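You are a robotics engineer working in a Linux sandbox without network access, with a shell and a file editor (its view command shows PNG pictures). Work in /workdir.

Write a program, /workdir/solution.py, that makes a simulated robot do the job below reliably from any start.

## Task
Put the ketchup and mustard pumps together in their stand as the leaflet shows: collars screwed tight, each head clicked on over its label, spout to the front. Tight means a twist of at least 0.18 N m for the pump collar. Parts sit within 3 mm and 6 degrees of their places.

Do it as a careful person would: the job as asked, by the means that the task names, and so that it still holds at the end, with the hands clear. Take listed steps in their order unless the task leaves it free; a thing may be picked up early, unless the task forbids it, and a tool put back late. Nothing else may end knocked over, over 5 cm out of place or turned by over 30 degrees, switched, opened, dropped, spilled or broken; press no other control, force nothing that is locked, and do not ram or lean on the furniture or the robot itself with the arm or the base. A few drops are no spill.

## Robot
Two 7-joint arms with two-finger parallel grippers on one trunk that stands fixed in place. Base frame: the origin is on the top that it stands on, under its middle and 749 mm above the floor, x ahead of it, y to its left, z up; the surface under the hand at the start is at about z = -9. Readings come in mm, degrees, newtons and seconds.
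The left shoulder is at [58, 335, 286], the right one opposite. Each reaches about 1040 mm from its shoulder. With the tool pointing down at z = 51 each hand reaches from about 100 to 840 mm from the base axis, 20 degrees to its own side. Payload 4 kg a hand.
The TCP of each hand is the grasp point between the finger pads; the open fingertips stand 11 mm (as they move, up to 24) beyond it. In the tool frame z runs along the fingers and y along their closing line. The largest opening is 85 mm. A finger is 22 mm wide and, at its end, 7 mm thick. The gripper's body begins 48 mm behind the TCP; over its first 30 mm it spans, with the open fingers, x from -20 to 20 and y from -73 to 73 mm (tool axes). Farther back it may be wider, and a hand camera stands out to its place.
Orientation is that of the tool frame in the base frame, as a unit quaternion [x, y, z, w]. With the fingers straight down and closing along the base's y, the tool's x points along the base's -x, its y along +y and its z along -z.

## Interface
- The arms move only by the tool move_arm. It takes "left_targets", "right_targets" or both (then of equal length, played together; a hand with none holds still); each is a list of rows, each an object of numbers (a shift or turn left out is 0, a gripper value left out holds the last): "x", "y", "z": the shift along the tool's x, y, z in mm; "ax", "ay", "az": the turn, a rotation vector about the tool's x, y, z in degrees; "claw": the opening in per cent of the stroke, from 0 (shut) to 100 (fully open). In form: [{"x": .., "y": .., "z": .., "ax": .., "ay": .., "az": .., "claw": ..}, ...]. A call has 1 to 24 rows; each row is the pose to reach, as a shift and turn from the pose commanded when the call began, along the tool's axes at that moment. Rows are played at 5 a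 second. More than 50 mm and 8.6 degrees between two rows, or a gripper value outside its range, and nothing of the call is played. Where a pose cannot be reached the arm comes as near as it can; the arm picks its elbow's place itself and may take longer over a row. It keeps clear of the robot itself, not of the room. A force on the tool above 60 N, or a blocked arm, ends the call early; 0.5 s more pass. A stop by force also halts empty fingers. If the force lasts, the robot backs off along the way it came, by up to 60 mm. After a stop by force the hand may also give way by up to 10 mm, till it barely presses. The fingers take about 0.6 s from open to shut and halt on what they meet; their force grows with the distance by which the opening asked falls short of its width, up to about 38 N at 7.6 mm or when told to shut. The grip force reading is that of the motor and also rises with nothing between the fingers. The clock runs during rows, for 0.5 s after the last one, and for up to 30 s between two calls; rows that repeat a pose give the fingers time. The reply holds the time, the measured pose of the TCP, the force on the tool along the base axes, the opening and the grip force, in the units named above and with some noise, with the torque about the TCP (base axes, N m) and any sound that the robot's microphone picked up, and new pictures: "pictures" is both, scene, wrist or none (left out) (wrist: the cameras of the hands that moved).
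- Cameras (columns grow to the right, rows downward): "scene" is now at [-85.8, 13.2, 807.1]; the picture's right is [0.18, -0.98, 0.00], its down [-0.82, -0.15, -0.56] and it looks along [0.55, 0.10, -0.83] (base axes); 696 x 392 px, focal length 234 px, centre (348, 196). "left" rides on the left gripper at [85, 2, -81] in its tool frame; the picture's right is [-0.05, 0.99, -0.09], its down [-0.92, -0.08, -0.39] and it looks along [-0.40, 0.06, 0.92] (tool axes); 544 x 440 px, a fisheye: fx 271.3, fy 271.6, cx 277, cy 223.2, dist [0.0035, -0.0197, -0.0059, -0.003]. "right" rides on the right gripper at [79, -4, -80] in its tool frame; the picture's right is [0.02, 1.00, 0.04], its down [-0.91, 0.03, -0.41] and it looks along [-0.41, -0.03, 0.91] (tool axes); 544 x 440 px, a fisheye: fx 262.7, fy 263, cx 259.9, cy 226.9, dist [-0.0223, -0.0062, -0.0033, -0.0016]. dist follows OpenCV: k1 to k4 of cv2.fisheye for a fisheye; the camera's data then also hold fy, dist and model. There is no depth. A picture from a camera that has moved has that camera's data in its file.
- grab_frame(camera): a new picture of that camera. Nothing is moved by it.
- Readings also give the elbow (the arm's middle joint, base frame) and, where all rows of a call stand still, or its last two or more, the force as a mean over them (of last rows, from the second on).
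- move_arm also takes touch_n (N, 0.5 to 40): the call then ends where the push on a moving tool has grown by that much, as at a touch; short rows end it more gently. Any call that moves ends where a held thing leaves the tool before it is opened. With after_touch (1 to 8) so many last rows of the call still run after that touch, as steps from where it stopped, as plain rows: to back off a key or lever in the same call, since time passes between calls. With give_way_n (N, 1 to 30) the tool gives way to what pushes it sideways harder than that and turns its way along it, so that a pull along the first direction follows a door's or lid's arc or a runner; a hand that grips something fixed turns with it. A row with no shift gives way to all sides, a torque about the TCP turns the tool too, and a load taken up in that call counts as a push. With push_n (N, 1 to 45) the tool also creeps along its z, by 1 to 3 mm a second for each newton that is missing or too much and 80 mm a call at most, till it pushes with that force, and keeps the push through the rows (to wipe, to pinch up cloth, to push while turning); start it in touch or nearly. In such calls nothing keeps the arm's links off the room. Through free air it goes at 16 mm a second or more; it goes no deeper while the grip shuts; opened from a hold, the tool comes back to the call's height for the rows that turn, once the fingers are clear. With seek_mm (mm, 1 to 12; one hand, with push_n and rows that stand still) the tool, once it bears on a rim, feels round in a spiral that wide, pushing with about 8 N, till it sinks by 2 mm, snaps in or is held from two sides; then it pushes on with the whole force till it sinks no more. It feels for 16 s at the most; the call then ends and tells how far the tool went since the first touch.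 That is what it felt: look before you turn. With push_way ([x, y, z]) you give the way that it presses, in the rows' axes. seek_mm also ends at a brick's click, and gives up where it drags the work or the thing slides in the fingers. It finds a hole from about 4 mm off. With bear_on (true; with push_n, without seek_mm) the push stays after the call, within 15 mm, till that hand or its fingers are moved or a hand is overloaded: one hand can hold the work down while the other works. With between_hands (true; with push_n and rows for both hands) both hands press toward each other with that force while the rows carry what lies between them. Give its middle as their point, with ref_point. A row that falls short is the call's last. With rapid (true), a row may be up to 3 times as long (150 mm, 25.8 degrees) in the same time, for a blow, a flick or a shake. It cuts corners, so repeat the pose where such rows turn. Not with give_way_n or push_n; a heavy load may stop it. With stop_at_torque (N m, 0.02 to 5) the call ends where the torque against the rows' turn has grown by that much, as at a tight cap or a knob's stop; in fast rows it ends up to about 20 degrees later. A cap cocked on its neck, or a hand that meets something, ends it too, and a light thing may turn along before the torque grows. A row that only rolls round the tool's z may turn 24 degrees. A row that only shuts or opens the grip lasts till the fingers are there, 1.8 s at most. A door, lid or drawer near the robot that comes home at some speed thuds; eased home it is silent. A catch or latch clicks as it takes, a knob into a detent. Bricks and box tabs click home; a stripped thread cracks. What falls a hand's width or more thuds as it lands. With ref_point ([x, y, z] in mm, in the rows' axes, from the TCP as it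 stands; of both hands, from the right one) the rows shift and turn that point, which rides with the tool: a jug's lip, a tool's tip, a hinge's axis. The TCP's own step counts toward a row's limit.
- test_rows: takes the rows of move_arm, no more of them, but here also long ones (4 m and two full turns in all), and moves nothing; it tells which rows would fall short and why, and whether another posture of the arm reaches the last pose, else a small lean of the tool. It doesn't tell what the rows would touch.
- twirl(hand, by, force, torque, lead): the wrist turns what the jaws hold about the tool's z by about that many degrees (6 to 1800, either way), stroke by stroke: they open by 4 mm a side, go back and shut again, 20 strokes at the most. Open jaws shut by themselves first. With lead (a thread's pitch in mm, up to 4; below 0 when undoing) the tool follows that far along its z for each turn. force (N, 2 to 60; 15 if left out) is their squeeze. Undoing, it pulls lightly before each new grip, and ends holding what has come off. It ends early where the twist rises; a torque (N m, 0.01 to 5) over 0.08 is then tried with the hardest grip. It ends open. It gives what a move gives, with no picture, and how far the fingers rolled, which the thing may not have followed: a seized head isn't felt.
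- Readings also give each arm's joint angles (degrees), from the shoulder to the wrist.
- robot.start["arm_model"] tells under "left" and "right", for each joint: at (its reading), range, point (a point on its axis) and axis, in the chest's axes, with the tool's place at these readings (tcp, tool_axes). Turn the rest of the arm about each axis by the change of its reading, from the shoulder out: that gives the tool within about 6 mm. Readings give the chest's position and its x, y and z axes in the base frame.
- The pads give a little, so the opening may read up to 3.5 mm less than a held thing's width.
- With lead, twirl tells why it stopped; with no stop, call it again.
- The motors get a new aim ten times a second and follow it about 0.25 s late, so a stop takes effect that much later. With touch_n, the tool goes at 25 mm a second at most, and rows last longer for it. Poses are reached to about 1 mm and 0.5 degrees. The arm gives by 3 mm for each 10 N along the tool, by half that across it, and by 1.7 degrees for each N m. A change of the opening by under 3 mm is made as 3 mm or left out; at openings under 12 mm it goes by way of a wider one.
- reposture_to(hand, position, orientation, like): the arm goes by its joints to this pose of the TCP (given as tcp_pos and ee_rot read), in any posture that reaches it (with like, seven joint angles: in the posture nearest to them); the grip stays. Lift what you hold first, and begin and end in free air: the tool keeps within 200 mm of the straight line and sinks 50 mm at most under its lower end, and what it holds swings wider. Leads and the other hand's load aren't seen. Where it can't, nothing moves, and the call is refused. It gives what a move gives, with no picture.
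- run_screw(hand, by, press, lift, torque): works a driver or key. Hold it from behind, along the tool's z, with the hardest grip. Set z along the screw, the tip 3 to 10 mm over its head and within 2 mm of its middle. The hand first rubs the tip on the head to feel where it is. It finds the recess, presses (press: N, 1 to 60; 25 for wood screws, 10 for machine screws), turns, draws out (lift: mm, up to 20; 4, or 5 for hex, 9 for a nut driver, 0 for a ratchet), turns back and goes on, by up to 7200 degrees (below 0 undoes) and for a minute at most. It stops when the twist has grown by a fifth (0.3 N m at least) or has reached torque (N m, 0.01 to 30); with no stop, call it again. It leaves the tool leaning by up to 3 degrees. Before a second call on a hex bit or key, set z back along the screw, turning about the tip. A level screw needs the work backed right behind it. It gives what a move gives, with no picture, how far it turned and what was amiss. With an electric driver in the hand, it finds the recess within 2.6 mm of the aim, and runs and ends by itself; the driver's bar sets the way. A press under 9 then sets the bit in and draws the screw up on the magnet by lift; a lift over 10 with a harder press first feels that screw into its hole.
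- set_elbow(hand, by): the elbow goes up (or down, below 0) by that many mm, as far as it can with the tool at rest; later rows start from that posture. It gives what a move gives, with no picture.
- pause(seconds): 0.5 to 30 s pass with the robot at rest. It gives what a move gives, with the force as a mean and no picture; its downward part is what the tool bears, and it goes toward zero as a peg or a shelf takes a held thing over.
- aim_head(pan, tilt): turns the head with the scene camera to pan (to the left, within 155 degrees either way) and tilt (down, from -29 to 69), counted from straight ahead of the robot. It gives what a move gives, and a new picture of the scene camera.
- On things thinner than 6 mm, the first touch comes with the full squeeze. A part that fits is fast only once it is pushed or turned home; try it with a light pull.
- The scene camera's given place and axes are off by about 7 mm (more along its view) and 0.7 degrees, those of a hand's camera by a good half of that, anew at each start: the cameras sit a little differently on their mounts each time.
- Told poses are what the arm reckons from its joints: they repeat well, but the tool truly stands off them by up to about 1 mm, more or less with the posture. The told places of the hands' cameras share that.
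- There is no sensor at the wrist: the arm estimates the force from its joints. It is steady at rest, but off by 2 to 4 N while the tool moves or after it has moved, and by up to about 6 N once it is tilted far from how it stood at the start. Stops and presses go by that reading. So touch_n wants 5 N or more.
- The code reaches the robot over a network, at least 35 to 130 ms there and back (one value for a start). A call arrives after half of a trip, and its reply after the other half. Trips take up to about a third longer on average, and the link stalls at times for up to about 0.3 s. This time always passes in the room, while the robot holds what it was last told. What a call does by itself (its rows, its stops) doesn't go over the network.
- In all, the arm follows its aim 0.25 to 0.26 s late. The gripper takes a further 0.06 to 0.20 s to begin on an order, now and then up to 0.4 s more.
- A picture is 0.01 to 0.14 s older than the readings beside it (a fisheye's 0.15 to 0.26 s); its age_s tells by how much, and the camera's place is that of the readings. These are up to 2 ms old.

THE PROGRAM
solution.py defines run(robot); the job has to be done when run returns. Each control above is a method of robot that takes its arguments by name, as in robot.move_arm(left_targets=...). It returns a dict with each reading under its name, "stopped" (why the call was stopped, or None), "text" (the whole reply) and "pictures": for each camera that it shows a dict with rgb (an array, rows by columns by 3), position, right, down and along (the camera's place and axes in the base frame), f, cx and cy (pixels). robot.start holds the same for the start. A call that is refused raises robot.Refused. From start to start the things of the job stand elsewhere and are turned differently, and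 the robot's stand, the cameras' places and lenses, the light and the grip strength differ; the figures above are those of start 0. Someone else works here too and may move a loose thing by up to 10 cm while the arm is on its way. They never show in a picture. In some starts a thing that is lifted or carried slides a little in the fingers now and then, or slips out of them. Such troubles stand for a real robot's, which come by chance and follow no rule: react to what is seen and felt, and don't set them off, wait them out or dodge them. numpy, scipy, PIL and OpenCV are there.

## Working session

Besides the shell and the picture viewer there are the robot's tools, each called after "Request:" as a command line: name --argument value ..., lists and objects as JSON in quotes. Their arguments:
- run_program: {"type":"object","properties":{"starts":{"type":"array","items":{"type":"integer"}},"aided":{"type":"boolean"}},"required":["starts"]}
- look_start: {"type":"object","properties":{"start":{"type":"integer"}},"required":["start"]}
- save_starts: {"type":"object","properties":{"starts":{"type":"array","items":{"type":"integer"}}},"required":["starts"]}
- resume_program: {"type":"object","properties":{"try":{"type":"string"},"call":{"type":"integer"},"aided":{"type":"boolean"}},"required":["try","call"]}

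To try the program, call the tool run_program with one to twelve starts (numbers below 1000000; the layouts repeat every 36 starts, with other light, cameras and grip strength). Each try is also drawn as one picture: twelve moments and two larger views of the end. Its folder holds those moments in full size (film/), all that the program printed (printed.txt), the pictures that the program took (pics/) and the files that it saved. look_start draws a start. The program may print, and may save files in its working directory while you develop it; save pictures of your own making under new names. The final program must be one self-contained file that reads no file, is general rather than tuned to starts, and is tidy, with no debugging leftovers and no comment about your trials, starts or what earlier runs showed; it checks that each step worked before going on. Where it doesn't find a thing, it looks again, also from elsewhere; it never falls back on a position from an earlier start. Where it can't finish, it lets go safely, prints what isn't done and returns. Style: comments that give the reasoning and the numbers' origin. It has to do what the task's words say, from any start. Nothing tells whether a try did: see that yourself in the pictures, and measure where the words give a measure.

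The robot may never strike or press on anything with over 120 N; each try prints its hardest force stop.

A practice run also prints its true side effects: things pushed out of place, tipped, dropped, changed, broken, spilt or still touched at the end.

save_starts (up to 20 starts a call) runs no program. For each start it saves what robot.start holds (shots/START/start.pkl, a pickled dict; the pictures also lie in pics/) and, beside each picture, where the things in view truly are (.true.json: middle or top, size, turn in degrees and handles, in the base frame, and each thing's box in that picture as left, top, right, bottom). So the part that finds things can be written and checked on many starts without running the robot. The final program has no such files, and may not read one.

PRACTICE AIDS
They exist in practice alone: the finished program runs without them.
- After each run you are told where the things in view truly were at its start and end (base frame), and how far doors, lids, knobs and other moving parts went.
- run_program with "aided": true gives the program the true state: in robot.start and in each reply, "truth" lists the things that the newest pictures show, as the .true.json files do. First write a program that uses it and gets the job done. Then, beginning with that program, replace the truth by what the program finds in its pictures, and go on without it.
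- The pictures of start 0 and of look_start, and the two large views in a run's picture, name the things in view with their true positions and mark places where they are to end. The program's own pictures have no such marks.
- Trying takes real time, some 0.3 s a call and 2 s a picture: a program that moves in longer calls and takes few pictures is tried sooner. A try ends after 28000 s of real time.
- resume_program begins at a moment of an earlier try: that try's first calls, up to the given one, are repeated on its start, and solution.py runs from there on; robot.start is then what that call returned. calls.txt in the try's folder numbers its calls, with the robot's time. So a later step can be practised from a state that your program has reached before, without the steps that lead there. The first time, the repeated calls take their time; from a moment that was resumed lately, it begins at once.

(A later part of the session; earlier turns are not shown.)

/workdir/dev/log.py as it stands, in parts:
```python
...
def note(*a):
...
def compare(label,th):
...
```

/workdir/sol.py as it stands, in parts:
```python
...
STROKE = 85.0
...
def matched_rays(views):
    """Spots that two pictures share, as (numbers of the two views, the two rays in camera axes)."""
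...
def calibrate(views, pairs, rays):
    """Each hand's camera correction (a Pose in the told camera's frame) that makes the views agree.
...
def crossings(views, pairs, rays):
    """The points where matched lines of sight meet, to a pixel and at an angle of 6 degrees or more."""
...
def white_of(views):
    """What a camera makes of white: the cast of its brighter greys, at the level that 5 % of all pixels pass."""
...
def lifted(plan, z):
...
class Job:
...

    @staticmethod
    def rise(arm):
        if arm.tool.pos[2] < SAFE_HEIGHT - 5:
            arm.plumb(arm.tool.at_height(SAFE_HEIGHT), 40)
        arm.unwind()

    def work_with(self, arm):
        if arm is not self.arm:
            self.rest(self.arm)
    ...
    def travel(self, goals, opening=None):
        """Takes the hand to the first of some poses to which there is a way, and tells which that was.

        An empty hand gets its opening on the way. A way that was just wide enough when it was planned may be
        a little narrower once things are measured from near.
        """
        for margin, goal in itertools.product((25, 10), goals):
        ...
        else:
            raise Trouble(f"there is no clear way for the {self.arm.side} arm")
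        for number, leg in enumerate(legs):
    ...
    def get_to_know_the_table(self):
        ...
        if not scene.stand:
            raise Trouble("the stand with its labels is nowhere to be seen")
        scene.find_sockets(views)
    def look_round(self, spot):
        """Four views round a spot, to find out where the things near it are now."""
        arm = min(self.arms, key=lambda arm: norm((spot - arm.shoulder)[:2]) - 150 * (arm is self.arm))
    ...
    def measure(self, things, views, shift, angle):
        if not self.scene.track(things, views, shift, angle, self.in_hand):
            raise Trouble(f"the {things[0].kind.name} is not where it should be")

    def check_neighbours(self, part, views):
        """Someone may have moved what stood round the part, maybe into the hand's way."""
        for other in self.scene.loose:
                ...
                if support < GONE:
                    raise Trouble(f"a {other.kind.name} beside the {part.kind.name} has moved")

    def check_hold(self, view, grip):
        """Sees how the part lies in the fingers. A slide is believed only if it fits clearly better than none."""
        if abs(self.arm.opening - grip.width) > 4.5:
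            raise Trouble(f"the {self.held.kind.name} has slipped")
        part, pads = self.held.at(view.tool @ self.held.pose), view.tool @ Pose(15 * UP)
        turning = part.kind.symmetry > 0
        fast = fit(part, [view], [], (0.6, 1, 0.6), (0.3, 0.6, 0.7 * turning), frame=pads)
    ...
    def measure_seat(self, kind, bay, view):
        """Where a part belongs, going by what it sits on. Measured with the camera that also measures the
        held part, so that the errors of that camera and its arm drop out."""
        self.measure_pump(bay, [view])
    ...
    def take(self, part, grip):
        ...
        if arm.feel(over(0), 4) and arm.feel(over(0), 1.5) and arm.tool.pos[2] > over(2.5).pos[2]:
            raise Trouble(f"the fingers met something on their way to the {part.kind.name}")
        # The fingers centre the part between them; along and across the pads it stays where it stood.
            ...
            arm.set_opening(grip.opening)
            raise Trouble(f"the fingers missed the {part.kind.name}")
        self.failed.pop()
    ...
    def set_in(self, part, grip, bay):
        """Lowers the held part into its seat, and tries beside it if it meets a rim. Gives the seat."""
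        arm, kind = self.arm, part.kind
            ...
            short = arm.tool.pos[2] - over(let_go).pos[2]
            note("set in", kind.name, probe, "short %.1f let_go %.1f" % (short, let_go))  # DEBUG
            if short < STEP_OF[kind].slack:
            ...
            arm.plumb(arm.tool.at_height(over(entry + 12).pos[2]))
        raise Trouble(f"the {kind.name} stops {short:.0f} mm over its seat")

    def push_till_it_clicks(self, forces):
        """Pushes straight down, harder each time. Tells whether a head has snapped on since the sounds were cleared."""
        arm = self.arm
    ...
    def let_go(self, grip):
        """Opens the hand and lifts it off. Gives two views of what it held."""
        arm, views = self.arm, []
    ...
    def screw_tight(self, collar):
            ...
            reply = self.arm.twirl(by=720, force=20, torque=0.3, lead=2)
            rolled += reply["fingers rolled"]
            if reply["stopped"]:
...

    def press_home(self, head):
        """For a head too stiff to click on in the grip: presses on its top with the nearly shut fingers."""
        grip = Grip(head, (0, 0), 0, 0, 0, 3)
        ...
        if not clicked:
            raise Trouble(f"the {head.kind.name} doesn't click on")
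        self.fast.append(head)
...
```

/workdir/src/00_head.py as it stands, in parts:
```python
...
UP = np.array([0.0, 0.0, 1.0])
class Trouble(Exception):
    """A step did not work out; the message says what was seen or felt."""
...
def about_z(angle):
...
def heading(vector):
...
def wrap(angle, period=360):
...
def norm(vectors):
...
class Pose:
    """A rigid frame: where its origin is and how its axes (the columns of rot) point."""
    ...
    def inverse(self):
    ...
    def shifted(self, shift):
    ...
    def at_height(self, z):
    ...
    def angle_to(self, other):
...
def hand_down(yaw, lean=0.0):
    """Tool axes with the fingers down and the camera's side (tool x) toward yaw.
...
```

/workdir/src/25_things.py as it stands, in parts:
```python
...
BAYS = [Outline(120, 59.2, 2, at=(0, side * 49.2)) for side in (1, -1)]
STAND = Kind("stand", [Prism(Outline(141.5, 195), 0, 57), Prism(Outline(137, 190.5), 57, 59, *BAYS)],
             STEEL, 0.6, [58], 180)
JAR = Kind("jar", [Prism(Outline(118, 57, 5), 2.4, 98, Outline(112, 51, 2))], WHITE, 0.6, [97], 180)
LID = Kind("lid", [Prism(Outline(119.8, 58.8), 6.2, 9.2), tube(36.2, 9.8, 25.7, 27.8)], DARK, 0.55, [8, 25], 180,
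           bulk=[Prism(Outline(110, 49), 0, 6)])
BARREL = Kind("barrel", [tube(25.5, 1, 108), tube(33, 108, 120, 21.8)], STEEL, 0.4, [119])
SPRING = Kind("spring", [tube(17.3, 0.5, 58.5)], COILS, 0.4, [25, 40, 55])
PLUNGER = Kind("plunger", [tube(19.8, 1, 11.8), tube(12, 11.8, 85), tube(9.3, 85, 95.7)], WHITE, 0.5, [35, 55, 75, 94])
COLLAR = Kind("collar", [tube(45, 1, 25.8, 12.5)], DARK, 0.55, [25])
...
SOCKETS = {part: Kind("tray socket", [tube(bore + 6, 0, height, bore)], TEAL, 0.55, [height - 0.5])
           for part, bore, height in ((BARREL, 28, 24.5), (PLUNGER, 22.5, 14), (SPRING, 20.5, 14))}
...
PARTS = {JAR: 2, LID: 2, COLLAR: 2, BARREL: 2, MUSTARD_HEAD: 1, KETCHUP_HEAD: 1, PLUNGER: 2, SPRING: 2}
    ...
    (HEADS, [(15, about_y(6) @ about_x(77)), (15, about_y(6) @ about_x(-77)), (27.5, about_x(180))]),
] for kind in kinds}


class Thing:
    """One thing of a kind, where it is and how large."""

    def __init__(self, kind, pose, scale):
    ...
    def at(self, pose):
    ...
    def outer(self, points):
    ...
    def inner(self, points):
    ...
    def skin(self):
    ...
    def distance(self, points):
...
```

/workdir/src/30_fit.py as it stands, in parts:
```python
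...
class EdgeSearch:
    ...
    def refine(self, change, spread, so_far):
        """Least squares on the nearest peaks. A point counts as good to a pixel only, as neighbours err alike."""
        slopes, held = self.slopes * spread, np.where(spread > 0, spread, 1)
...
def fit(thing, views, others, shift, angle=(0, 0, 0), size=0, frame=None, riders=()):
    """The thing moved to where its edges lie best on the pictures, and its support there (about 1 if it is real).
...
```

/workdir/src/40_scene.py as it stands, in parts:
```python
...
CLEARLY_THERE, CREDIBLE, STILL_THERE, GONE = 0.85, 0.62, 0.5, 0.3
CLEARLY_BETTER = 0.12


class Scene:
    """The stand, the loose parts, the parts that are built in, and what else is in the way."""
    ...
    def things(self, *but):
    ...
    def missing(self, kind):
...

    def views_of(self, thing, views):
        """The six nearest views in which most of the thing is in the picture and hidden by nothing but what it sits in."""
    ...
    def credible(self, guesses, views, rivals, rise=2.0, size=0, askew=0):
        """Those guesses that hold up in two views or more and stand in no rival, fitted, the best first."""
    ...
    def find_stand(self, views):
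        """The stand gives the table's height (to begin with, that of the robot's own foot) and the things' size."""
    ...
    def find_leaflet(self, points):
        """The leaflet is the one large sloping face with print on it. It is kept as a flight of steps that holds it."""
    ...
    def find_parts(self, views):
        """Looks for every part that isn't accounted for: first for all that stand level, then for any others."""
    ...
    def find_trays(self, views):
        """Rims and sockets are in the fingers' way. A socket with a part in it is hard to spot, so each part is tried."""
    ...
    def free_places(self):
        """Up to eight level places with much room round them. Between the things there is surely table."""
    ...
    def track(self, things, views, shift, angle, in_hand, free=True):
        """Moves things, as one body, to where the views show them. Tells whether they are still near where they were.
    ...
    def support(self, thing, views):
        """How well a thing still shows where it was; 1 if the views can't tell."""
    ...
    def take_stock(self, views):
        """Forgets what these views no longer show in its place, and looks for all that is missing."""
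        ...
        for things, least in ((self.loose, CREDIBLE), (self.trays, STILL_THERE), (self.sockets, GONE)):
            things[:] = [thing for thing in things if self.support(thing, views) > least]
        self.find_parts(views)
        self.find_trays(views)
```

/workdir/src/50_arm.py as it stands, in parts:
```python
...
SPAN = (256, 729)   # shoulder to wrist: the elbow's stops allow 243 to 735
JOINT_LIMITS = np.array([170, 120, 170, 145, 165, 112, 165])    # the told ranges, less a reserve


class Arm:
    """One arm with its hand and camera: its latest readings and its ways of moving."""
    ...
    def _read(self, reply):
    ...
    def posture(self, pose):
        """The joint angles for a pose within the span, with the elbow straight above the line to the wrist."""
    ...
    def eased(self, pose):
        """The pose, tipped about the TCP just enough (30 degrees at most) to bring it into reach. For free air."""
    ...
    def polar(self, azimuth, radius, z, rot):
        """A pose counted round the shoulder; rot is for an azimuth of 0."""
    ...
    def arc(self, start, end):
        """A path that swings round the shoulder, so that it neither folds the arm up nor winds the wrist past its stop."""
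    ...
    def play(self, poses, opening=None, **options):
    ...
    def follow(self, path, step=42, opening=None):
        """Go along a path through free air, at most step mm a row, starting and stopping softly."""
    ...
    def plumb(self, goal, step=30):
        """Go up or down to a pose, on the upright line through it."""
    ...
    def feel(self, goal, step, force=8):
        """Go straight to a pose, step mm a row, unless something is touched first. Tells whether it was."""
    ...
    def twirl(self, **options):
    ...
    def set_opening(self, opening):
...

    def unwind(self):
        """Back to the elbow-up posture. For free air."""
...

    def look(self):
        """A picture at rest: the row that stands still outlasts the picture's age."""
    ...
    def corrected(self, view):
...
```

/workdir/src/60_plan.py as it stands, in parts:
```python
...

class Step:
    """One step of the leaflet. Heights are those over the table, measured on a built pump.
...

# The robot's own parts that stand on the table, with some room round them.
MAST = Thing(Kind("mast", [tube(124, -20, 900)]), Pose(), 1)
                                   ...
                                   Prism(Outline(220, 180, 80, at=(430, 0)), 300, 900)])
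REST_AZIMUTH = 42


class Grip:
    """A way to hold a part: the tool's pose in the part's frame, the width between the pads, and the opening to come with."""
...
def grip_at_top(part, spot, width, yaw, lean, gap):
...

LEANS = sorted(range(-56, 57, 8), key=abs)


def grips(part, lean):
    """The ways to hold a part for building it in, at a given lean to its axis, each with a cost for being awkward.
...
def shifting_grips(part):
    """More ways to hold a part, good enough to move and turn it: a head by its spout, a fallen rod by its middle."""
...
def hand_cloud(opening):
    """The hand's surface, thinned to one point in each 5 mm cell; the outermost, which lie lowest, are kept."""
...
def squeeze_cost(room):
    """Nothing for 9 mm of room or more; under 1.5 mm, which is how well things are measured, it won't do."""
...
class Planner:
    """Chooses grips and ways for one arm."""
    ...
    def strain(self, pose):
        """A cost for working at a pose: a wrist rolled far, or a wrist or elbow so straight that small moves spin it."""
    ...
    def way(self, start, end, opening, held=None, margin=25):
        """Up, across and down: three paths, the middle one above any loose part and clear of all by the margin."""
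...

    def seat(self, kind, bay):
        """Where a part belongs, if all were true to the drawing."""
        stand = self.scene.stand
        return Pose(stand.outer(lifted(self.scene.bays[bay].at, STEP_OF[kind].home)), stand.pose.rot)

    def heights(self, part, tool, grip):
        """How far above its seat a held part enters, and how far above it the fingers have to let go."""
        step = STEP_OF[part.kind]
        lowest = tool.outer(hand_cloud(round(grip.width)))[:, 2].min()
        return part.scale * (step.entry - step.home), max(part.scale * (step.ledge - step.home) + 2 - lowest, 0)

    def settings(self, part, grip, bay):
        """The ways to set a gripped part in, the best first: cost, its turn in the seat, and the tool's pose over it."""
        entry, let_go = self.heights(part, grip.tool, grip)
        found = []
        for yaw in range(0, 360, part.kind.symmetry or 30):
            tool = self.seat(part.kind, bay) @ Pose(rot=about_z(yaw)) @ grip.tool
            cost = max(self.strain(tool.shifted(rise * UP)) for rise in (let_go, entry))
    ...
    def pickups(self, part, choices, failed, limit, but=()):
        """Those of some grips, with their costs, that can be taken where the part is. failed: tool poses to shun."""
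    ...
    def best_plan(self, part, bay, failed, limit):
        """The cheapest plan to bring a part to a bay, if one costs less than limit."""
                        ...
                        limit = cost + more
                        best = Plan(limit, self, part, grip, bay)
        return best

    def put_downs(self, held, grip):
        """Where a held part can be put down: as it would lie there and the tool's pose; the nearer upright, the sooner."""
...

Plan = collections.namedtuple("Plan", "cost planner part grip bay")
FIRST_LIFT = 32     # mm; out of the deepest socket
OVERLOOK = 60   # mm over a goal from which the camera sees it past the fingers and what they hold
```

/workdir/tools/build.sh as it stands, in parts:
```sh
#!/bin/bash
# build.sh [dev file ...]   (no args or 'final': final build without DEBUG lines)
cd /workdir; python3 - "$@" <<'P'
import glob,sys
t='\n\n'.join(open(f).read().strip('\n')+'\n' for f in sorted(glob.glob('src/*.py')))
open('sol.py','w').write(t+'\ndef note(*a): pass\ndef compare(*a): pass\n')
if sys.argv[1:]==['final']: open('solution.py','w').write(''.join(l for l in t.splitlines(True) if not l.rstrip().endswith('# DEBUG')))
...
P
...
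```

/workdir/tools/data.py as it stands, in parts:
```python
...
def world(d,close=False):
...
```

```bash
cd /workdir && cp -r src /tmp/src_before_job && cd tools && cat ed.py && python3 - <<'E'
from ed import *
P='/workdir/src/60_plan.py'
t=open(P).read()
a=t.index('class Step:'); b=t.index("# The robot's own parts")
t=t[:a]+t[b:]
a=t.index('    def seat(self, kind, bay):'); b=t.index('    def heights(')
t=t[:a]+t[b:]
t=t.replace('self.seat(part.kind, bay)','self.scene.seat(part.kind, bay)')
a=t.index('\n\nPlan = collections'); t=t[:a]
t=t.replace('REST_AZIMUTH = 42\n','''
FIRST_LIFT = 32     # mm; out of the deepest socket
OVERLOOK = 60       # mm over a goal from which the camera sees it past the fingers and what they hold
LEANS = sorted(range(-56, 57, 8), key=abs)

Plan = collections.namedtuple("Plan", "cost arm part grip bay")
''')
t=t.replace('''LEANS = sorted(range(-56, 57, 8), key=abs)


def grips''','def grips')
t=t.replace('best = Plan(limit, self, part, grip, bay)','best = Plan(limit, self.arm, part, grip, bay)')
t=t.replace('''    def put_downs(self''','''    def best_shift(self, part, failed, limit):
        """The cheapest way just to pick a part up, as a plan without a bay."""
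        best, choices = None, shifting_grips(part) or [choice for lean in LEANS for choice in grips(part, lean)]
        for limit, grip in self.pickups(part, choices, failed, lambda: limit):
            best = Plan(limit, self.arm, part, grip, None)
        return best

    def put_downs(self''')
open(P,'w').write(t)

P='/workdir/src/25_things.py'
t=open(P).read()
t=t.replace('''

class Thing:''','''

# The leaflet's steps. Heights are those over the table, measured on a built pump.
Step = collections.namedtuple("Step", [
    "kinds",
    "base",     # what the part is centred on
    "home",     # where its foot ends; for a collar, before it is screwed down
    "slack",    # how far over that it may first bear: a jar on its bay's walls, a head on its catch
    "entry",    # where its foot can first meet what is built already
    "ledge",    # what the fingertips have to stay above
    "width",    # how thick the part is where it is gripped
    "depth",    # how far below its top the fingertips go
])
STEPS = [Step([JAR], STAND, 6, 9, 59, 59, 57, 28),
         Step([LID], JAR, 98, 3, 104, 107, 36, 13.5),
         Step([BARREL], LID, 15, 4, 123.5, 123.5, 33, 13),
         Step([SPRING], BARREL, 20, 4, 135, 135, 18, 14),
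         Step([PLUNGER], BARREL, 79, 6, 135, 135, 12, 30),
         Step([COLLAR], PLUNGER, 119, 3, 175, 107, 45, 17),
         Step(HEADS, PLUNGER, 160, 13.5, 175, 139, 35, 18)]
STEP_OF = {kind: step for step in STEPS for kind in step.kinds}


class Thing:''',1).replace('''] for kind in kinds}


# The leaf''','''] for kind in kinds}

# The leaf''')
open(P,'w').write(t)

P='/workdir/src/40_scene.py'
t=open(P).read()
t=t.replace('''    def views_of(self''','''    def seat(self, kind, bay):
        """Where a part belongs, if all were true to the drawing."""
        return Pose(self.stand.outer(lifted(self.bays[bay].at, STEP_OF[kind].home)), self.stand.pose.rot)

    def next_kinds(self):
        """For the bays that the leaflet's present step isn't done for: the kind of part that they need."""
        done = min(map(len, self.pumps.values()))
        return {bay: bay if step.kinds is HEADS else step.kinds[0]
                for bay, pump in self.pumps.items() if len(pump) == done for step in STEPS[done:done + 1]}

    def views_of(self''')
t=t.replace('''            things[:] = [thing for thing in things if self.support(thing, views) > least]
''','''            things[:] = [thing for thing in things if self.support(thing, views) > least]
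        for bay, kind in self.next_kinds().items():     # what left the hand over its seat may well be in it
            if self.missing(kind) and kind is not SPRING:
                seated = Thing(kind, self.seat(kind, bay), self.stand.scale)
                self.pumps[bay] += [part for part in self.credible([seated], views, [])
                                    if norm(part.pose.pos - seated.pose.pos) < SEATED]
''')
t=t.replace('CLEARLY_BETTER = 0.12\n','CLEARLY_BETTER = 0.12\nSEATED = 4.5    # mm; the cameras judge heights to 2, and a part that hangs on a rim stands 6 too high or more\n')
open(P,'w').write(t)

P='/workdir/src/50_arm.py'
t=open(P).read()
t=t.replace('''less a reserve
''','''less a reserve
SAFE_HEIGHT = 315   # TCP height at which an empty hand clears all on the table; the leaflet is tallest, 270
REST_AZIMUTH = 42   # outward, where a resting arm leaves the table to the other one
''',1)
a=t.index('    def unwind(self):'); b=t.index('    def look(self):')
t=t[:a]+'''    def rise(self):
        """Up to where an empty hand clears everything. From an awkward posture the arm goes on by its joints."""
        awkward = self.twisted or self.tool.tilt < 145
        height = SAFE_HEIGHT + 50 * awkward     # on such a way the hand may sink by 50 mm
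        if self.tool.pos[2] < height - 5:
            self.plumb(self.tool.at_height(height), 40)
        if awkward:
            goal = self.eased(Pose(self.tool.pos, hand_down(heading(self.tool.pos - self.shoulder))))
            self._read(self.robot.reposture_to(hand=self.side, position=goal.pos.tolist(), like=self.posture(goal).tolist(),
                                               orientation=Rotation.from_matrix(goal.rot).as_quat().tolist()))

    def rest(self):
        goal = self.polar(self.sign * REST_AZIMUTH, 420, 330, hand_down(0))
        if norm(self.tool.pos - goal.pos) > 20 or self.tool.angle_to(goal) > 20:
            self.rise()
            self.follow(self.arc(self.tool, goal))

'''+t[b:]
open(P,'w').write(t)
E
cat > /workdir/src/70_job.py <<'E'
# ---------------------------------------------------------------- the job

# Where each hand looks from: azimuth (outward) and distance of the wrist from the shoulder, roll, lean. Every
# spot in reach is in several views, and the mixed rolls and leans lay open how the camera sits on the hand.
SURVEY = [(28, 470, 70, 8), (38, 540, 15, 0), (20, 600, 0, -5), (-2, 610, -10, -15), (-20, 610, 25, -12),
          (-38, 610, 0, -10), (-42, 470, -70, 8), (-52, 340, -90, 0), (-42, 290, -15, 0), (-12, 300, 0, 0),
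          (5, 440, -85, 0), (-12, 560, 0, 15), (-18, 420, 85, 0)]

# Where to try next, along and across the hand, when a part meets a rim. The camera judges "along" less well.
PROBES = [(0, 0), (0, 0), (-1.6, 0), (1.6, 0), (0, 1.6), (0, -1.6), (-3.2, 0), (3.2, 0), (-4.8, 0), (4.8, 0)]

TWIST = 0.3             # N m; 0.18 is asked for, and the arm only estimates its torque
THREAD_PITCH = 2        # mm
THREAD_LENGTH = 6       # mm; a collar is tight after about three turns
SETBACKS_IN_A_ROW = 8   # then the step is given up


class Job:
    def __init__(self, robot):
        self.robot, self.scene = robot, Scene()
        left, right = self.arms = Arm(robot, "left"), Arm(robot, "right")
        self.planners = {left: Planner(self.scene, left, right), right: Planner(self.scene, right, left)}
        self.arm = left         # the arm at work; the other one rests
        self.grip = None        # how it holds a part
        self.held = None        # that part as last measured, in the tool's frame
        self.settled = None     # its pose there when it was gripped, or after its last slide
        self.failed = []        # grips that went wrong, as (arm, tool pose)
        self.screwed = collections.Counter()    # how far each collar has been turned
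        self.fast = []          # collars that are tight and heads that are clicked on

    @property
    def planner(self):
        return self.planners[self.arm]

    @property
    def in_hand(self):
        return [self.held.at(self.arm.tool @ self.held.pose)] if self.held else []

    # Getting about

    def work_with(self, arm):
        if arm is not self.arm:
            self.arm.rest()
            self.arm = arm
        elif arm.twisted:
            arm.rise()

    def travel(self, goals, opening=None):
        """Takes the hand to the first of some poses to which there is a way, and tells which that was.

        An empty hand gets its opening on the way. A way that was just wide enough when it was planned may be
        a little narrower once things are measured from near.
        """
        for margin, goal in itertools.product((25, 10), goals):
            if legs := self.planner.way(self.arm.tool, goal, opening or self.arm.opening, self.held, margin):
                break
        else:
            raise Trouble(f"there is no clear way for the {self.arm.side} arm")
        for number, leg in enumerate(legs):
            if number == 1 or norm(leg[-1].pos - leg[0].pos) > 3:
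                self.arm.follow(leg, 32 if self.held else 42, opening if number == 1 else None)
        return goal

    # Looking

    def survey(self, shift):
        views = []
        for arm in self.arms:
            self.work_with(arm)
            arm.rise()
            for azimuth, radius, roll, lean in SURVEY:
                wrist = arm.polar(arm.sign * (azimuth + shift), radius, 0, hand_down(arm.sign * roll, lean))
                arm.follow(arm.arc(arm.tool, (wrist @ Pose(arm.hand * UP)).at_height(SAFE_HEIGHT)), opening=STROKE)
                views.append(arm.look())
        return views

    def get_to_know_the_table(self):
        """Finds out how the cameras sit and where all things are. What one survey misses, more are made for."""
        scene, views = self.scene, []
        for arm in self.arms:
            arm.rest()
        for shift in (0, 8, -4):
            views += self.survey(shift)
            matches = matched_rays(views)
            errors = calibrate(views, *matches)
            for arm in self.arms:
                own = [view for view in views if view.side == arm.side]
                arm.camera_error, arm.white = errors[arm.side], white_of(own)
                for view in own:
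                    arm.corrected(view)
            if scene.stand or scene.find_stand(views):
                scene.find_leaflet(crossings(views, *matches))
                scene.find_parts(views)
                if not any(map(scene.missing, PARTS)):
                    break
        if not scene.stand:
            raise Trouble("the stand with its labels is nowhere to be seen")
        scene.find_trays(views)

    def look_round(self, spot):
        """Four views round a spot, to find out where the things near it are now."""
        arm = min(self.arms, key=lambda arm: norm((spot - arm.shoulder)[:2]) - 150 * (arm is self.arm))
        self.work_with(arm)
        arm.rise()
        out, views = (spot - arm.shoulder)[:2], []
        radius, azimuth = np.clip(norm(out), 400, 620), arm.sign * np.clip(arm.sign * heading(out), -42, 35)
        for farther, aside in ((-100, -90), (-100, 90), (50, 110), (50, -110)):
            pose = arm.polar(azimuth + np.degrees(aside / radius), radius + farther, SAFE_HEIGHT, hand_down(0))
            arm.follow(arm.arc(arm.tool, pose), opening=STROKE)
            views.append(arm.look())
        self.scene.take_stock(views)

    def measure(self, things, views, shift, angle):
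        if not self.scene.track(things, views, shift, angle, self.in_hand):
            raise Trouble(f"the {things[0].kind.name} is not where it should be")

    def check_neighbours(self, part, views):
        """Someone may have moved what stood round the part, maybe into the hand's way."""
        for other in self.scene.loose:
            if other is not part and norm(other.middle - part.middle) < 190:
                note("neighbour", other.kind.name, round(s, 2)) if (s := self.scene.support(other, views)) < .6 else None  # DEBUG
                if self.scene.support(other, views) < GONE:
                    raise Trouble(f"a {other.kind.name} beside the {part.kind.name} has moved")

    def check_hold(self, view):
        """Sees how the part lies in the fingers. A slide is believed only if it fits clearly better than none.

        A part slides the way it is pulled, down. It can also swing between the pads, unless it hangs
        plumb under them, or is a spring, which is too light.
        """
        part = self.held.at(view.tool @ self.settled)
        if abs(self.arm.opening - self.grip.width) > 4.5:
            raise Trouble(f"the {part.kind.name} has slipped")
        pads = Pose(view.tool.outer(15 * UP), about_z(heading(view.tool.rot[:, 1]) - 90))
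        turns, swings = part.kind.symmetry > 0, part.kind is not SPRING
        fast = fit(part, [view], [], (0.6, 1, 0.6), (0.3, 0.6, 0.7 * turns), frame=pads)
        slid = fit(part, [view], [], (1 + 2 * swings, 1, 5), (0.5, 0.5 + 5 * swings, 3 * turns), frame=pads)
        has_slid = slid[1] > fast[1] + CLEARLY_BETTER
        compare(f"held {fast[1]:.2f}/{slid[1]:.2f} foot moved {view.tool.inner((slid if has_slid else fast)[0].pose.pos) - self.settled.pos}", (slid if has_slid else fast)[0])  # DEBUG
        self.held = part.at(view.tool.inverse() @ (slid if has_slid else fast)[0].pose)
        if has_slid:
            self.settled = self.held.pose

    def measure_seat(self, kind, bay, views):
        """Where a part belongs, going by what it sits on. Measured with the camera that also measures the
        part, so that the errors of that camera and its arm drop out."""
        scene, pump = self.scene, self.scene.pumps[bay]
        self.measure([scene.stand, *scene.built], views, (1.2, 1.2, 0), 0.7)
        seat = scene.seat(kind, bay)
        if kind is JAR:
            return seat
        # A pump has a millimetre or two of play in its bay, and each of its parts a little more.
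        base = next(part for part in pump if part.kind is STEP_OF[kind].base)
        scene.track(pump, views, (0.6, 0.6, 0), 0.8, self.in_hand, free=False)
        scene.track([base], views, (0.5, 0.5, 0), 0, self.in_hand, free=False)
        rot = about_z(wrap(base.pose.yaw - seat.yaw, 180) * (kind is LID)) @ seat.rot
        return Pose(base.outer(base.kind.height * UP), rot).at_height(seat.pos[2])

    # Handling one part

    def take(self, part, grip):
        """Comes down on a part, measuring it twice on the way, grips it and lifts it a little."""
        arm, views = self.arm, []

        def over(rise):
            return (part.pose @ grip.tool).shifted(rise * UP)

        self.failed.append((arm, over(0)))
        depth = part.skin[:, 2].max() - over(0).outer(hand_cloud(round(grip.width)))[:, 2].min()
        self.travel([over(max(depth + 100, self.scene.floor + 175 - over(0).pos[2]))], grip.opening)
        for rise in (depth + 16, depth + 6):
            views.append(arm.look())
            self.measure([part], views[-1:], (2, 2, 0), 2)
            self.measure([part], views, (1, 1, 0.5), 1.2)
            self.check_neighbours(part, views[-1:])
            arm.plumb(over(rise))
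        if arm.feel(over(0), 4) and arm.feel(over(0), 1.5) and arm.tool.pos[2] > over(2.5).pos[2]:
            raise Trouble(f"the fingers met something on their way to the {part.kind.name}")
        # The fingers centre the part between them; along and across the pads it stays where it stood.
        stray = arm.tool.inner(over(0).pos) * (1, 0, 1)
        arm.set_opening(0)
        if not max(grip.width - 4.5, 0.5) < arm.opening < grip.width + 4.5:
            arm.set_opening(grip.opening)
            raise Trouble(f"the fingers missed the {part.kind.name}")
        self.failed.pop()
        self.scene.loose.remove(part)
        self.grip, self.settled = grip, grip.tool.inverse().shifted(stray)
        self.held = part.at(self.settled)
        arm.plumb(arm.tool.shifted(FIRST_LIFT * UP), 12)    # gently out of a socket or off a peg

    def set_in(self, part, bay):
        """Lowers the held part into its seat, and tries beside it if it meets a rim. Gives the seat."""
        arm, kind, step = self.arm, part.kind, STEP_OF[part.kind]
        yaws = {over: yaw for _, yaw, over in self.planner.settings(part, self.grip, bay)}
        turned = Pose(rot=about_z(yaws[self.travel(yaws)]))

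        def aim(probe):
            view = arm.look()
            self.check_hold(view)
            return (self.measure_seat(kind, bay, [view]) @ turned).shifted(about_z(arm.tool.yaw) @ (*probe, 0))

        def over(rise):
            return seat.shifted(rise * UP) @ self.held.pose.inverse()

        seat, entry = aim((0, 0)), part.scale * (step.entry - step.home)
        arm.plumb(over(entry + 12))
        for probe in PROBES:
            seat = aim(probe)
            let_go = self.planner.let_go_height(part, self.held.pose.inverse(), self.grip)
            arm.plumb(over(entry + 5))
            # Short rows where it may meet something: a stop comes a good row late, at 3 N for each mm.
            for rise, row in ((entry - 5, 1.5), (step.slack + 3, 5), (-5, 1.5)):
                rise = max(rise, let_go) if let_go else rise
                # The force reading wanders by some newtons, so a touch counts when it comes twice.
                bears = over(rise + 1).pos[2] < arm.tool.pos[2] and arm.feel(over(rise), row) and arm.feel(over(rise), 1.5)
                if bears:
                    break
            short = arm.tool.pos[2] - over(let_go).pos[2]
            note("set in", kind.name, probe, "short %.1f let_go %.1f" % (short, let_go), bears)  # DEBUG
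            if kind is PLUNGER and not bears and not arm.feel(over(-15), 1.5):
                self.scene.pumps[bay].pop()
                raise Trouble("the plunger finds no spring in the barrel")
            if short < step.slack:
                return seat
            arm.plumb(arm.tool.at_height(over(entry + 12).pos[2]))
        raise Trouble(f"the {kind.name} stops {short:.0f} mm over its seat")

    def put_aside(self):
        """Puts the held part down, if that can be done where it lies well for building in. Tells where."""
        options = list(self.planner.put_downs(self.held, self.grip))
        handy = itertools.islice((option for option in options if self.plans([option[0]])), 3)
        overs = {tool.shifted(130 * UP): (part, tool) for part, tool in [*handy, *options]}
        for _ in range(3):
            part, tool = overs[self.travel(overs)]
            note("PUT ASIDE", part.kind.name, part.middle, "tilt", round(part.pose.tilt), "lean", round(180 - tool.tilt))  # DEBUG
            if not (self.arm.feel(tool.shifted(12 * UP), 5) and self.arm.feel(tool.shifted(12 * UP), 1.5)):
                self.arm.feel(tool.shifted(-8 * UP), 1.5)
                break
            overs = {over: option for over, option in overs.items() if norm(option[1].pos - tool.pos) > 80}
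        self.arm.set_opening(self.grip.opening)
        return part.middle

    def push_till_it_clicks(self, forces):
        """Pushes straight down, harder each time. Tells whether a head has snapped on since the sounds were cleared."""
        arm = self.arm
        for force in forces:
            if "snap" not in arm.heard:
                arm.play([arm.tool] * 8, push_n=force, push_way=(-UP @ arm.tool.rot).tolist())
        return "snap" in arm.heard

    def let_go(self, grip):
        """Opens the hand and lifts it off. Gives two views of what it held."""
        arm, views = self.arm, []
        arm.set_opening(grip.opening)
        self.held, start = None, arm.tool
        for rise in (50, 110):
            arm.plumb(start.shifted(rise * UP))
            views.append(arm.look())
        return views

    def build_in(self, plan):
        _, arm, part, grip, bay = plan
        note("PLAN", part.kind.name, arm.side, bay and bay.name, "cost %.1f lean %.0f/%.0f width %.0f open %.0f" % (plan.cost, 180 - (part.pose @ grip.tool).tilt, 180 - grip.tool.tilt, grip.width, grip.opening))  # DEBUG
        self.work_with(arm)
        self.take(part, grip)
        if not bay:
            raise Trouble(f"the {part.kind.name} lay so that it has to be put down and gripped anew")
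        arm.heard = ""
        part.pose = seat = self.set_in(part, bay)
        clicked = part.kind in HEADS and self.push_till_it_clicks((20, 28))     # from about 33 N the pads slide
        views = self.let_go(grip)
        if part.kind is not SPRING:     # which drops out of sight; the plunger will feel it
            self.measure([part], views, (1.2, 1.2, 2), 2)
            note("SEATED", part.kind.name, part.pose.pos - seat.pos, "angle %.1f" % part.pose.angle_to(seat))  # DEBUG
            if part.pose.pos[2] > seat.pos[2] + SEATED and (clicked or part.kind not in HEADS):
                self.scene.loose.append(part)
                raise Trouble(f"the {part.kind.name} hangs over its seat")
            part.pose = part.pose.at_height(seat.pos[2])
        self.scene.pumps[bay].append(part)
        if clicked:
            self.fast.append(part)

    # Making fast

    def come_over(self, part, grip, yaws):
        """Brings the hand that reaches it best over a part in the stand. Gives the pose for the grip.

        yaws: how the grip may be turned round the part.
        """
        def cost(choice):
            arm, tool = choice
            room = self.planners[arm].room(tool.shifted(7 * UP), grip.opening, but=[part])
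            return self.planners[arm].strain(tool) + squeeze_cost(room) - (arm is self.arm)

        tools = [Pose(part.pose.pos, about_z(part.pose.yaw + yaw)) @ grip.tool for yaw in yaws]
        arm, tool = min(itertools.product(self.arms, tools), key=cost)
        self.work_with(arm)
        self.travel([tool.shifted(70 * UP)], grip.opening)
        before = part.pose
        self.measure([part], [arm.look()], (1, 1, 0), 1)
        return Pose(tool.pos + part.pose.pos - before.pos, about_z(part.pose.yaw - before.yaw) @ tool.rot)

    def screw_tight(self, collar):
        grip = grip_at_top(collar, (0, 0), collar.scale * STEP_OF[COLLAR].width, 0, 0, 5)
        tool = self.come_over(collar, grip, range(0, 360, 15))
        self.arm.plumb(tool.shifted(22 * UP))
        self.arm.feel(tool, 4)
        stopped, full_turns = None, 360 * THREAD_LENGTH / THREAD_PITCH
        for _ in range(3):
            if not stopped:
                reply = self.arm.twirl(by=720, force=20, torque=TWIST, lead=THREAD_PITCH)
                self.screwed[collar] += reply["fingers rolled"]
                stopped = reply["stopped"]
        note("rolled", self.screwed[collar], stopped)  # DEBUG
        tight = "torque asked" in (stopped or "")
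        if tight and self.screwed[collar] < full_turns / 2:     # cocked on the thread: back off, to begin anew
            self.arm.twirl(by=-max(self.screwed.pop(collar), 90), force=40, lead=-THREAD_PITCH)
            tight, stopped = False, "it binds too early"
        views = self.let_go(grip)
        if not tight:
            raise Trouble(f"the collar isn't tight: {stopped or 'it keeps turning'}")
        collar.pose = collar.pose.shifted(-THREAD_LENGTH * collar.scale * UP)
        self.fast.append(collar)
        self.measure([collar], views, (1.2, 1.2, 0), 0)

    def press_home(self, head):
        """For a head too stiff to click on in the grip: presses on its top with the nearly shut fingers."""
        grip = Grip(head, Pose(head.scale * head.kind.height * UP, hand_down(0)), 6, 0)
        tool = self.come_over(head, grip, range(0, 360, 15))
        self.arm.heard = ""
        self.arm.plumb(tool.shifted(20 * UP))
        self.arm.feel(tool.shifted(-5 * UP), 1.5)
        was_home = self.arm.tool.pos[2] < tool.pos[2] + SEATED
        clicked = was_home or self.push_till_it_clicks((35, 45))
        note("press_home", was_home, clicked)  # DEBUG
        self.let_go(grip)
        if not clicked:
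            raise Trouble(f"the {head.kind.name} doesn't click on")
        self.fast.append(head)

    def turn_to_front(self, head):
        """A head turns freely with its plunger."""
        grip = grip_at_top(head, (0, 0), head.scale * STEP_OF[head.kind].width, 0, 0, 7)
        tool = self.come_over(head, grip, (0, 180))
        self.arm.plumb(tool.shifted(25 * UP))
        self.arm.feel(tool, 4)
        self.arm.set_opening(0)
        self.arm.follow([Pose(tool.pos, about_z(self.scene.stand.pose.yaw - head.pose.yaw) @ tool.rot)])
        head.pose = Pose(head.pose.pos, self.scene.stand.pose.rot)
        self.measure([head], self.let_go(grip), (1, 1, 0), 2)

    # The whole

    def plans(self, parts):
        """The best plan for each of some parts and each bay that needs it next."""
        plans = []
        for part, (bay, kind) in itertools.product(parts, self.scene.next_kinds().items()):
            best = None
            for arm in sorted(self.arms, key=lambda arm: norm(arm.shoulder - part.middle)) if part.kind is kind else []:
                best = self.planners[arm].best_plan(part, bay, self.failed, best.cost - 0.3 if best else 40) or best
            plans += [best] if best else []
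        return plans

    def choose(self):
        """The next move. With two bays open, the parts are shared out so that both moves are easy."""
        scene, kinds = self.scene, self.scene.next_kinds().values()
        on_stand = [part for part in scene.loose if STAND.prisms[0].outline.distance(scene.stand.inner(part.middle)) < 0]
        parts = on_stand or [part for part in scene.loose if part.kind in kinds]
        plans = self.plans(parts) or [plan for part in parts for planner in self.planners.values()
                                      if (plan := planner.best_shift(part, self.failed, 60))]

        def cost_in_all(plan):
            rest = [other.cost for other in plans if other.part is not plan.part and other.bay is not plan.bay]
            return 1.1 * plan.cost + min(rest, default=50) + 0.4 * (plan.arm is not self.arm)

        if not plans:
            raise Trouble(f"no {' or '.join({kind.name for kind in kinds})} is in sight and in reach")
        return min(plans, key=cost_in_all)

    def to_do(self):
        """What is left, in the leaflet's order: for each thing its wording and how it is done."""
        scene = self.scene
        if not scene.stand:
            return [("finding the stand, and all after it", self.get_to_know_the_table)]
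        left = []
        for number, step in enumerate(STEPS):
            for bay, pump in sorted(scene.pumps.items(), key=lambda item: -len(item[1])):
                name = f"{bay.name.split()[0]} pump's {step.kinds[0].name.split()[-1]}"
                part = pump[number] if number < len(pump) else None
                if not part:
                    left.append((f"building in the {name}", lambda: self.build_in(self.choose())))
                elif part.kind is COLLAR and part not in self.fast:
                    left.append((f"screwing down the {name}", functools.partial(self.screw_tight, part)))
                elif part.kind in HEADS and part not in self.fast:
                    left.append((f"clicking on the {name}", functools.partial(self.press_home, part)))
                elif part.kind in HEADS and abs(wrap(part.pose.yaw - scene.stand.pose.yaw)) > 3.5:   # of the 6 allowed
                    left.append((f"turning the {name} to the front", functools.partial(self.turn_to_front, part)))
        return left

    def free_the_hand(self):
        """Gives the places where the part that was held may be now."""
        spots = [part.middle for part in self.in_hand]
        if self.held:
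            self.arm.set_opening(0)
            if self.arm.opening > 0.5:
                spots.append(self.put_aside())
            elif self.held.kind is SPRING:  # lost right over a barrel, it is in there, or the plunger will tell
                for bay in self.scene.next_kinds():
                    if norm((spots[0] - (seat := self.scene.seat(SPRING, bay)).pos)[:2]) < 6:
                        self.scene.pumps[bay].append(self.held.at(seat))
            self.held = None
        return spots

    def recover(self, setbacks):
        """After a setback: finds out where things are now, near the hand at first, then all over the table."""
        for spot in self.free_the_hand()[::-1] or [self.arm.tool.pos]:
            self.look_round(spot)
        if any(map(self.scene.missing, PARTS)):
            self.scene.take_stock(self.survey(3 * (setbacks % 4)))

    def do(self):
        setbacks = 0
        while self.to_do() and setbacks < SETBACKS_IN_A_ROW:
            try:
                if setbacks and self.scene.stand:
                    self.recover(setbacks)
                self.to_do()[0][1]()
                setbacks = 0
            except (Trouble, self.robot.Refused) as trouble:
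                print(f"Setback: {trouble}.")
                note("SETBACK", trouble)  # DEBUG
                setbacks += 1
        try:
            self.free_the_hand()
            self.arm.rest()
        except (Trouble, self.robot.Refused) as trouble:
            print(f"The {self.arm.side} hand can't be put to rest: {trouble}.")
        left = [wording for wording, _ in self.to_do()]
        print(f"Not done: {'; '.join(left)}." if left else "Both pumps are put together.")


def run(robot):
    Job(robot).do()
E
cd /workdir/tools && python3 - <<'E'
P='/workdir/src/60_plan.py'
t=open(P).read()
a=t.index('    def heights('); b=t.index('    def settings(')
t=t[:a]+'''    @staticmethod
    def let_go_height(part, tool, grip):
        """How far above its seat the fingers have to let go of a part. tool: their pose in the part's frame."""
        step = STEP_OF[part.kind]
        lowest = tool.outer(hand_cloud(round(grip.width)))[:, 2].min()
        return max(part.scale * (step.ledge - step.home) + 2 - lowest, 0)

'''+t[b:]
t=t.replace('''        entry, let_go = self.heights(part, grip.tool, grip)
        found = []
''','''        step, found = STEP_OF[part.kind], []
        entry, let_go = part.scale * (step.entry - step.home), self.let_go_height(part, grip.tool, grip)
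''')
open(P,'w').write(t)
E
cd /workdir && tools/build.sh dev/log.py
```

```text
def sub(f,a,b):
    p='/workdir/src/'+f if '/' not in f else '/workdir/'+f; t=open(p).read()
    assert t.count(a)==1,(f,t.count(a),a[:60]); open(p,'w').write(t.replace(a,b))
def between(f,a,b,new):
    p='/workdir/src/'+f; t=open(p).read(); assert t.count(a)==1,(f,t.count(a),a); i=t.index(a); j=t.index(b,i+1) if b else len(t)
    open(p,'w').write(t[:i]+new+t[j:])
```

```bash
cd /workdir/tools && python3 - <<'E'
from ed import *
f='70_job.py'
sub(f,'''        self.grip = None        # how it holds a part
        self.held = None        # that part as last measured, in the tool's frame
''','''        self.plan = None        # what it is about
        self.held = None        # the part in its hand as last measured, in the tool's frame
''')
t=open('/workdir/src/'+f).read().replace('self.grip, self.settled = grip, grip.tool','self.settled = grip.tool').replace('self.grip','self.plan.grip'); open('/workdir/src/'+f,'w').write(t)
sub(f,'_, arm, part, grip, bay = plan','_, arm, part, grip, bay = self.plan = plan')
sub(f,'''            if part.pose.pos[2] > seat.pos[2] + SEATED and (clicked or part.kind not in HEADS):
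                self.scene.loose.append(part)
                raise Trouble(f"the {part.kind.name} hangs over its seat")
            part.pose = part.pose.at_height(seat.pos[2])
''','''            if part.pose.pos[2] < seat.pos[2] + SEATED or clicked:
                part.pose = part.pose.at_height(seat.pos[2])
            elif part.kind not in HEADS:
                self.scene.loose.append(part)
                raise Trouble(f"the {part.kind.name} hangs over its seat")
''')
sub(f,'''        was_home = self.arm.tool.pos[2] < tool.pos[2] + SEATED
        clicked = was_home or self.push_till_it_clicks((35, 45))
        note("press_home", was_home, clicked)  # DEBUG
''','''        home = self.scene.seat(head.kind, head.kind).pos[2]
        short = (self.arm.tool @ grip.tool.inverse()).pos[2] - home
        clicked = short < SEATED or self.push_till_it_clicks((35, 45))
        note("press_home", short, clicked)  # DEBUG
''')
sub(f,'''doesn't click on")
''','''doesn't click on")
        head.pose = head.pose.at_height(home)
''')
sub(f,'''        options = list(self.planner.put_downs(self.held, self.plan.grip))
''','''        _, _, as_taken, grip, _ = self.plan
        options = [*self.planner.put_downs(self.held, grip), (as_taken, as_taken.pose @ grip.tool)]
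''')
sub(f,'self.arm.set_opening(self.plan.grip.opening)','self.arm.set_opening(grip.opening)')
E
cd /workdir && tools/build.sh dev/log.py && cat > tools/findtest.py <<'E'
import sys; sys.path.insert(0,'/workdir/tools')
from data import *
from multiprocessing import Pool
cv2.setNumThreads(1)
def one(d):
    t0=time.time(); v,T,tr=world(d); S=Scene(); S.find_stand(v); S.find_leaflet(crossings(v,*matched_rays(v))); S.find_parts(v); t1=time.time(); S.find_trays(v)
    e=[(min([norm(p.middle-t.middle) for t in T if t.kind is p.kind]+[999]),p.kind.name) for p in S.loose+[S.stand]]
    te=[min([norm((p.middle-t['centre'])[:2]) for t in tr if 'tray' in t['name']]) for p in S.trays]
    import copyreg
    D=dict(stand=(S.stand.pose.pos,S.stand.pose.rot,S.stand.scale),bays=[BAYS.index(S.bays[h]) for h in HEADS],loose=[(p.kind.name,p.pose.pos,p.pose.rot) for p in S.loose],trays=[(p.pose.pos,p.pose.rot) for p in S.trays],sockets=[(list(SOCKETS.values()).index(p.kind),p.pose.pos,p.pose.rot) for p in S.sockets],leaflet=S.leaflet)
    pickle.dump(D,open(d+'/scene.pkl','wb'))
    return f'{d} missing {[k.name for k in PARTS if S.missing(k)]} worst {max(e)[0]:.1f} {max(e)[1]} trays {np.round(te,1)} sockets {len(S.sockets)} leaflet {len(S.leaflet)} places {len(S.free_places())} {t1-t0:.0f}+{time.time()-t1:.0f}s'
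with Pool(2) as p:
    for o in p.imap(one,sys.argv[1:] or sorted(glob.glob('runs/011_*'))): print(o,flush=True)
E
ls runs/011_*/survey.pkl | wc -l; timeout 560 python3 tools/findtest.py runs/011_start{72,75,77,79,80,82,83,87,88} 2>&1 | tail -20
```

```text
9
runs/011_start72 missing [] worst 1.4 lid trays [0.6 0.2] sockets 6 leaflet 1 places 8 26+10s
runs/011_start75 missing [] worst 2.5 spring trays [0.5 0.9] sockets 6 leaflet 1 places 8 25+10s
runs/011_start77 missing [] worst 3.0 collar trays [1.  1.2] sockets 7 leaflet 1 places 8 27+9s
runs/011_start79 missing [] worst 2.1 lid trays [0.6 0.7] sockets 5 leaflet 1 places 8 25+9s
runs/011_start80 missing [] worst 1.5 spring trays [1.3 0.9] sockets 6 leaflet 1 places 8 25+9s
runs/011_start82 missing [] worst 2.4 spring trays [1.5 0.6] sockets 5 leaflet 1 places 8 25+9s
runs/011_start83 missing [] worst 1.8 spring trays [1.7 1.3] sockets 6 leaflet 1 places 8 26+9s
runs/011_start87 missing [] worst 3.6 mustard head trays [1.  1.3] sockets 6 leaflet 1 places 8 26+9s
runs/011_start88 missing [] worst 1.9 mustard head trays [0.1 0.6] sockets 6 leaflet 1 places 8 23+7s
```

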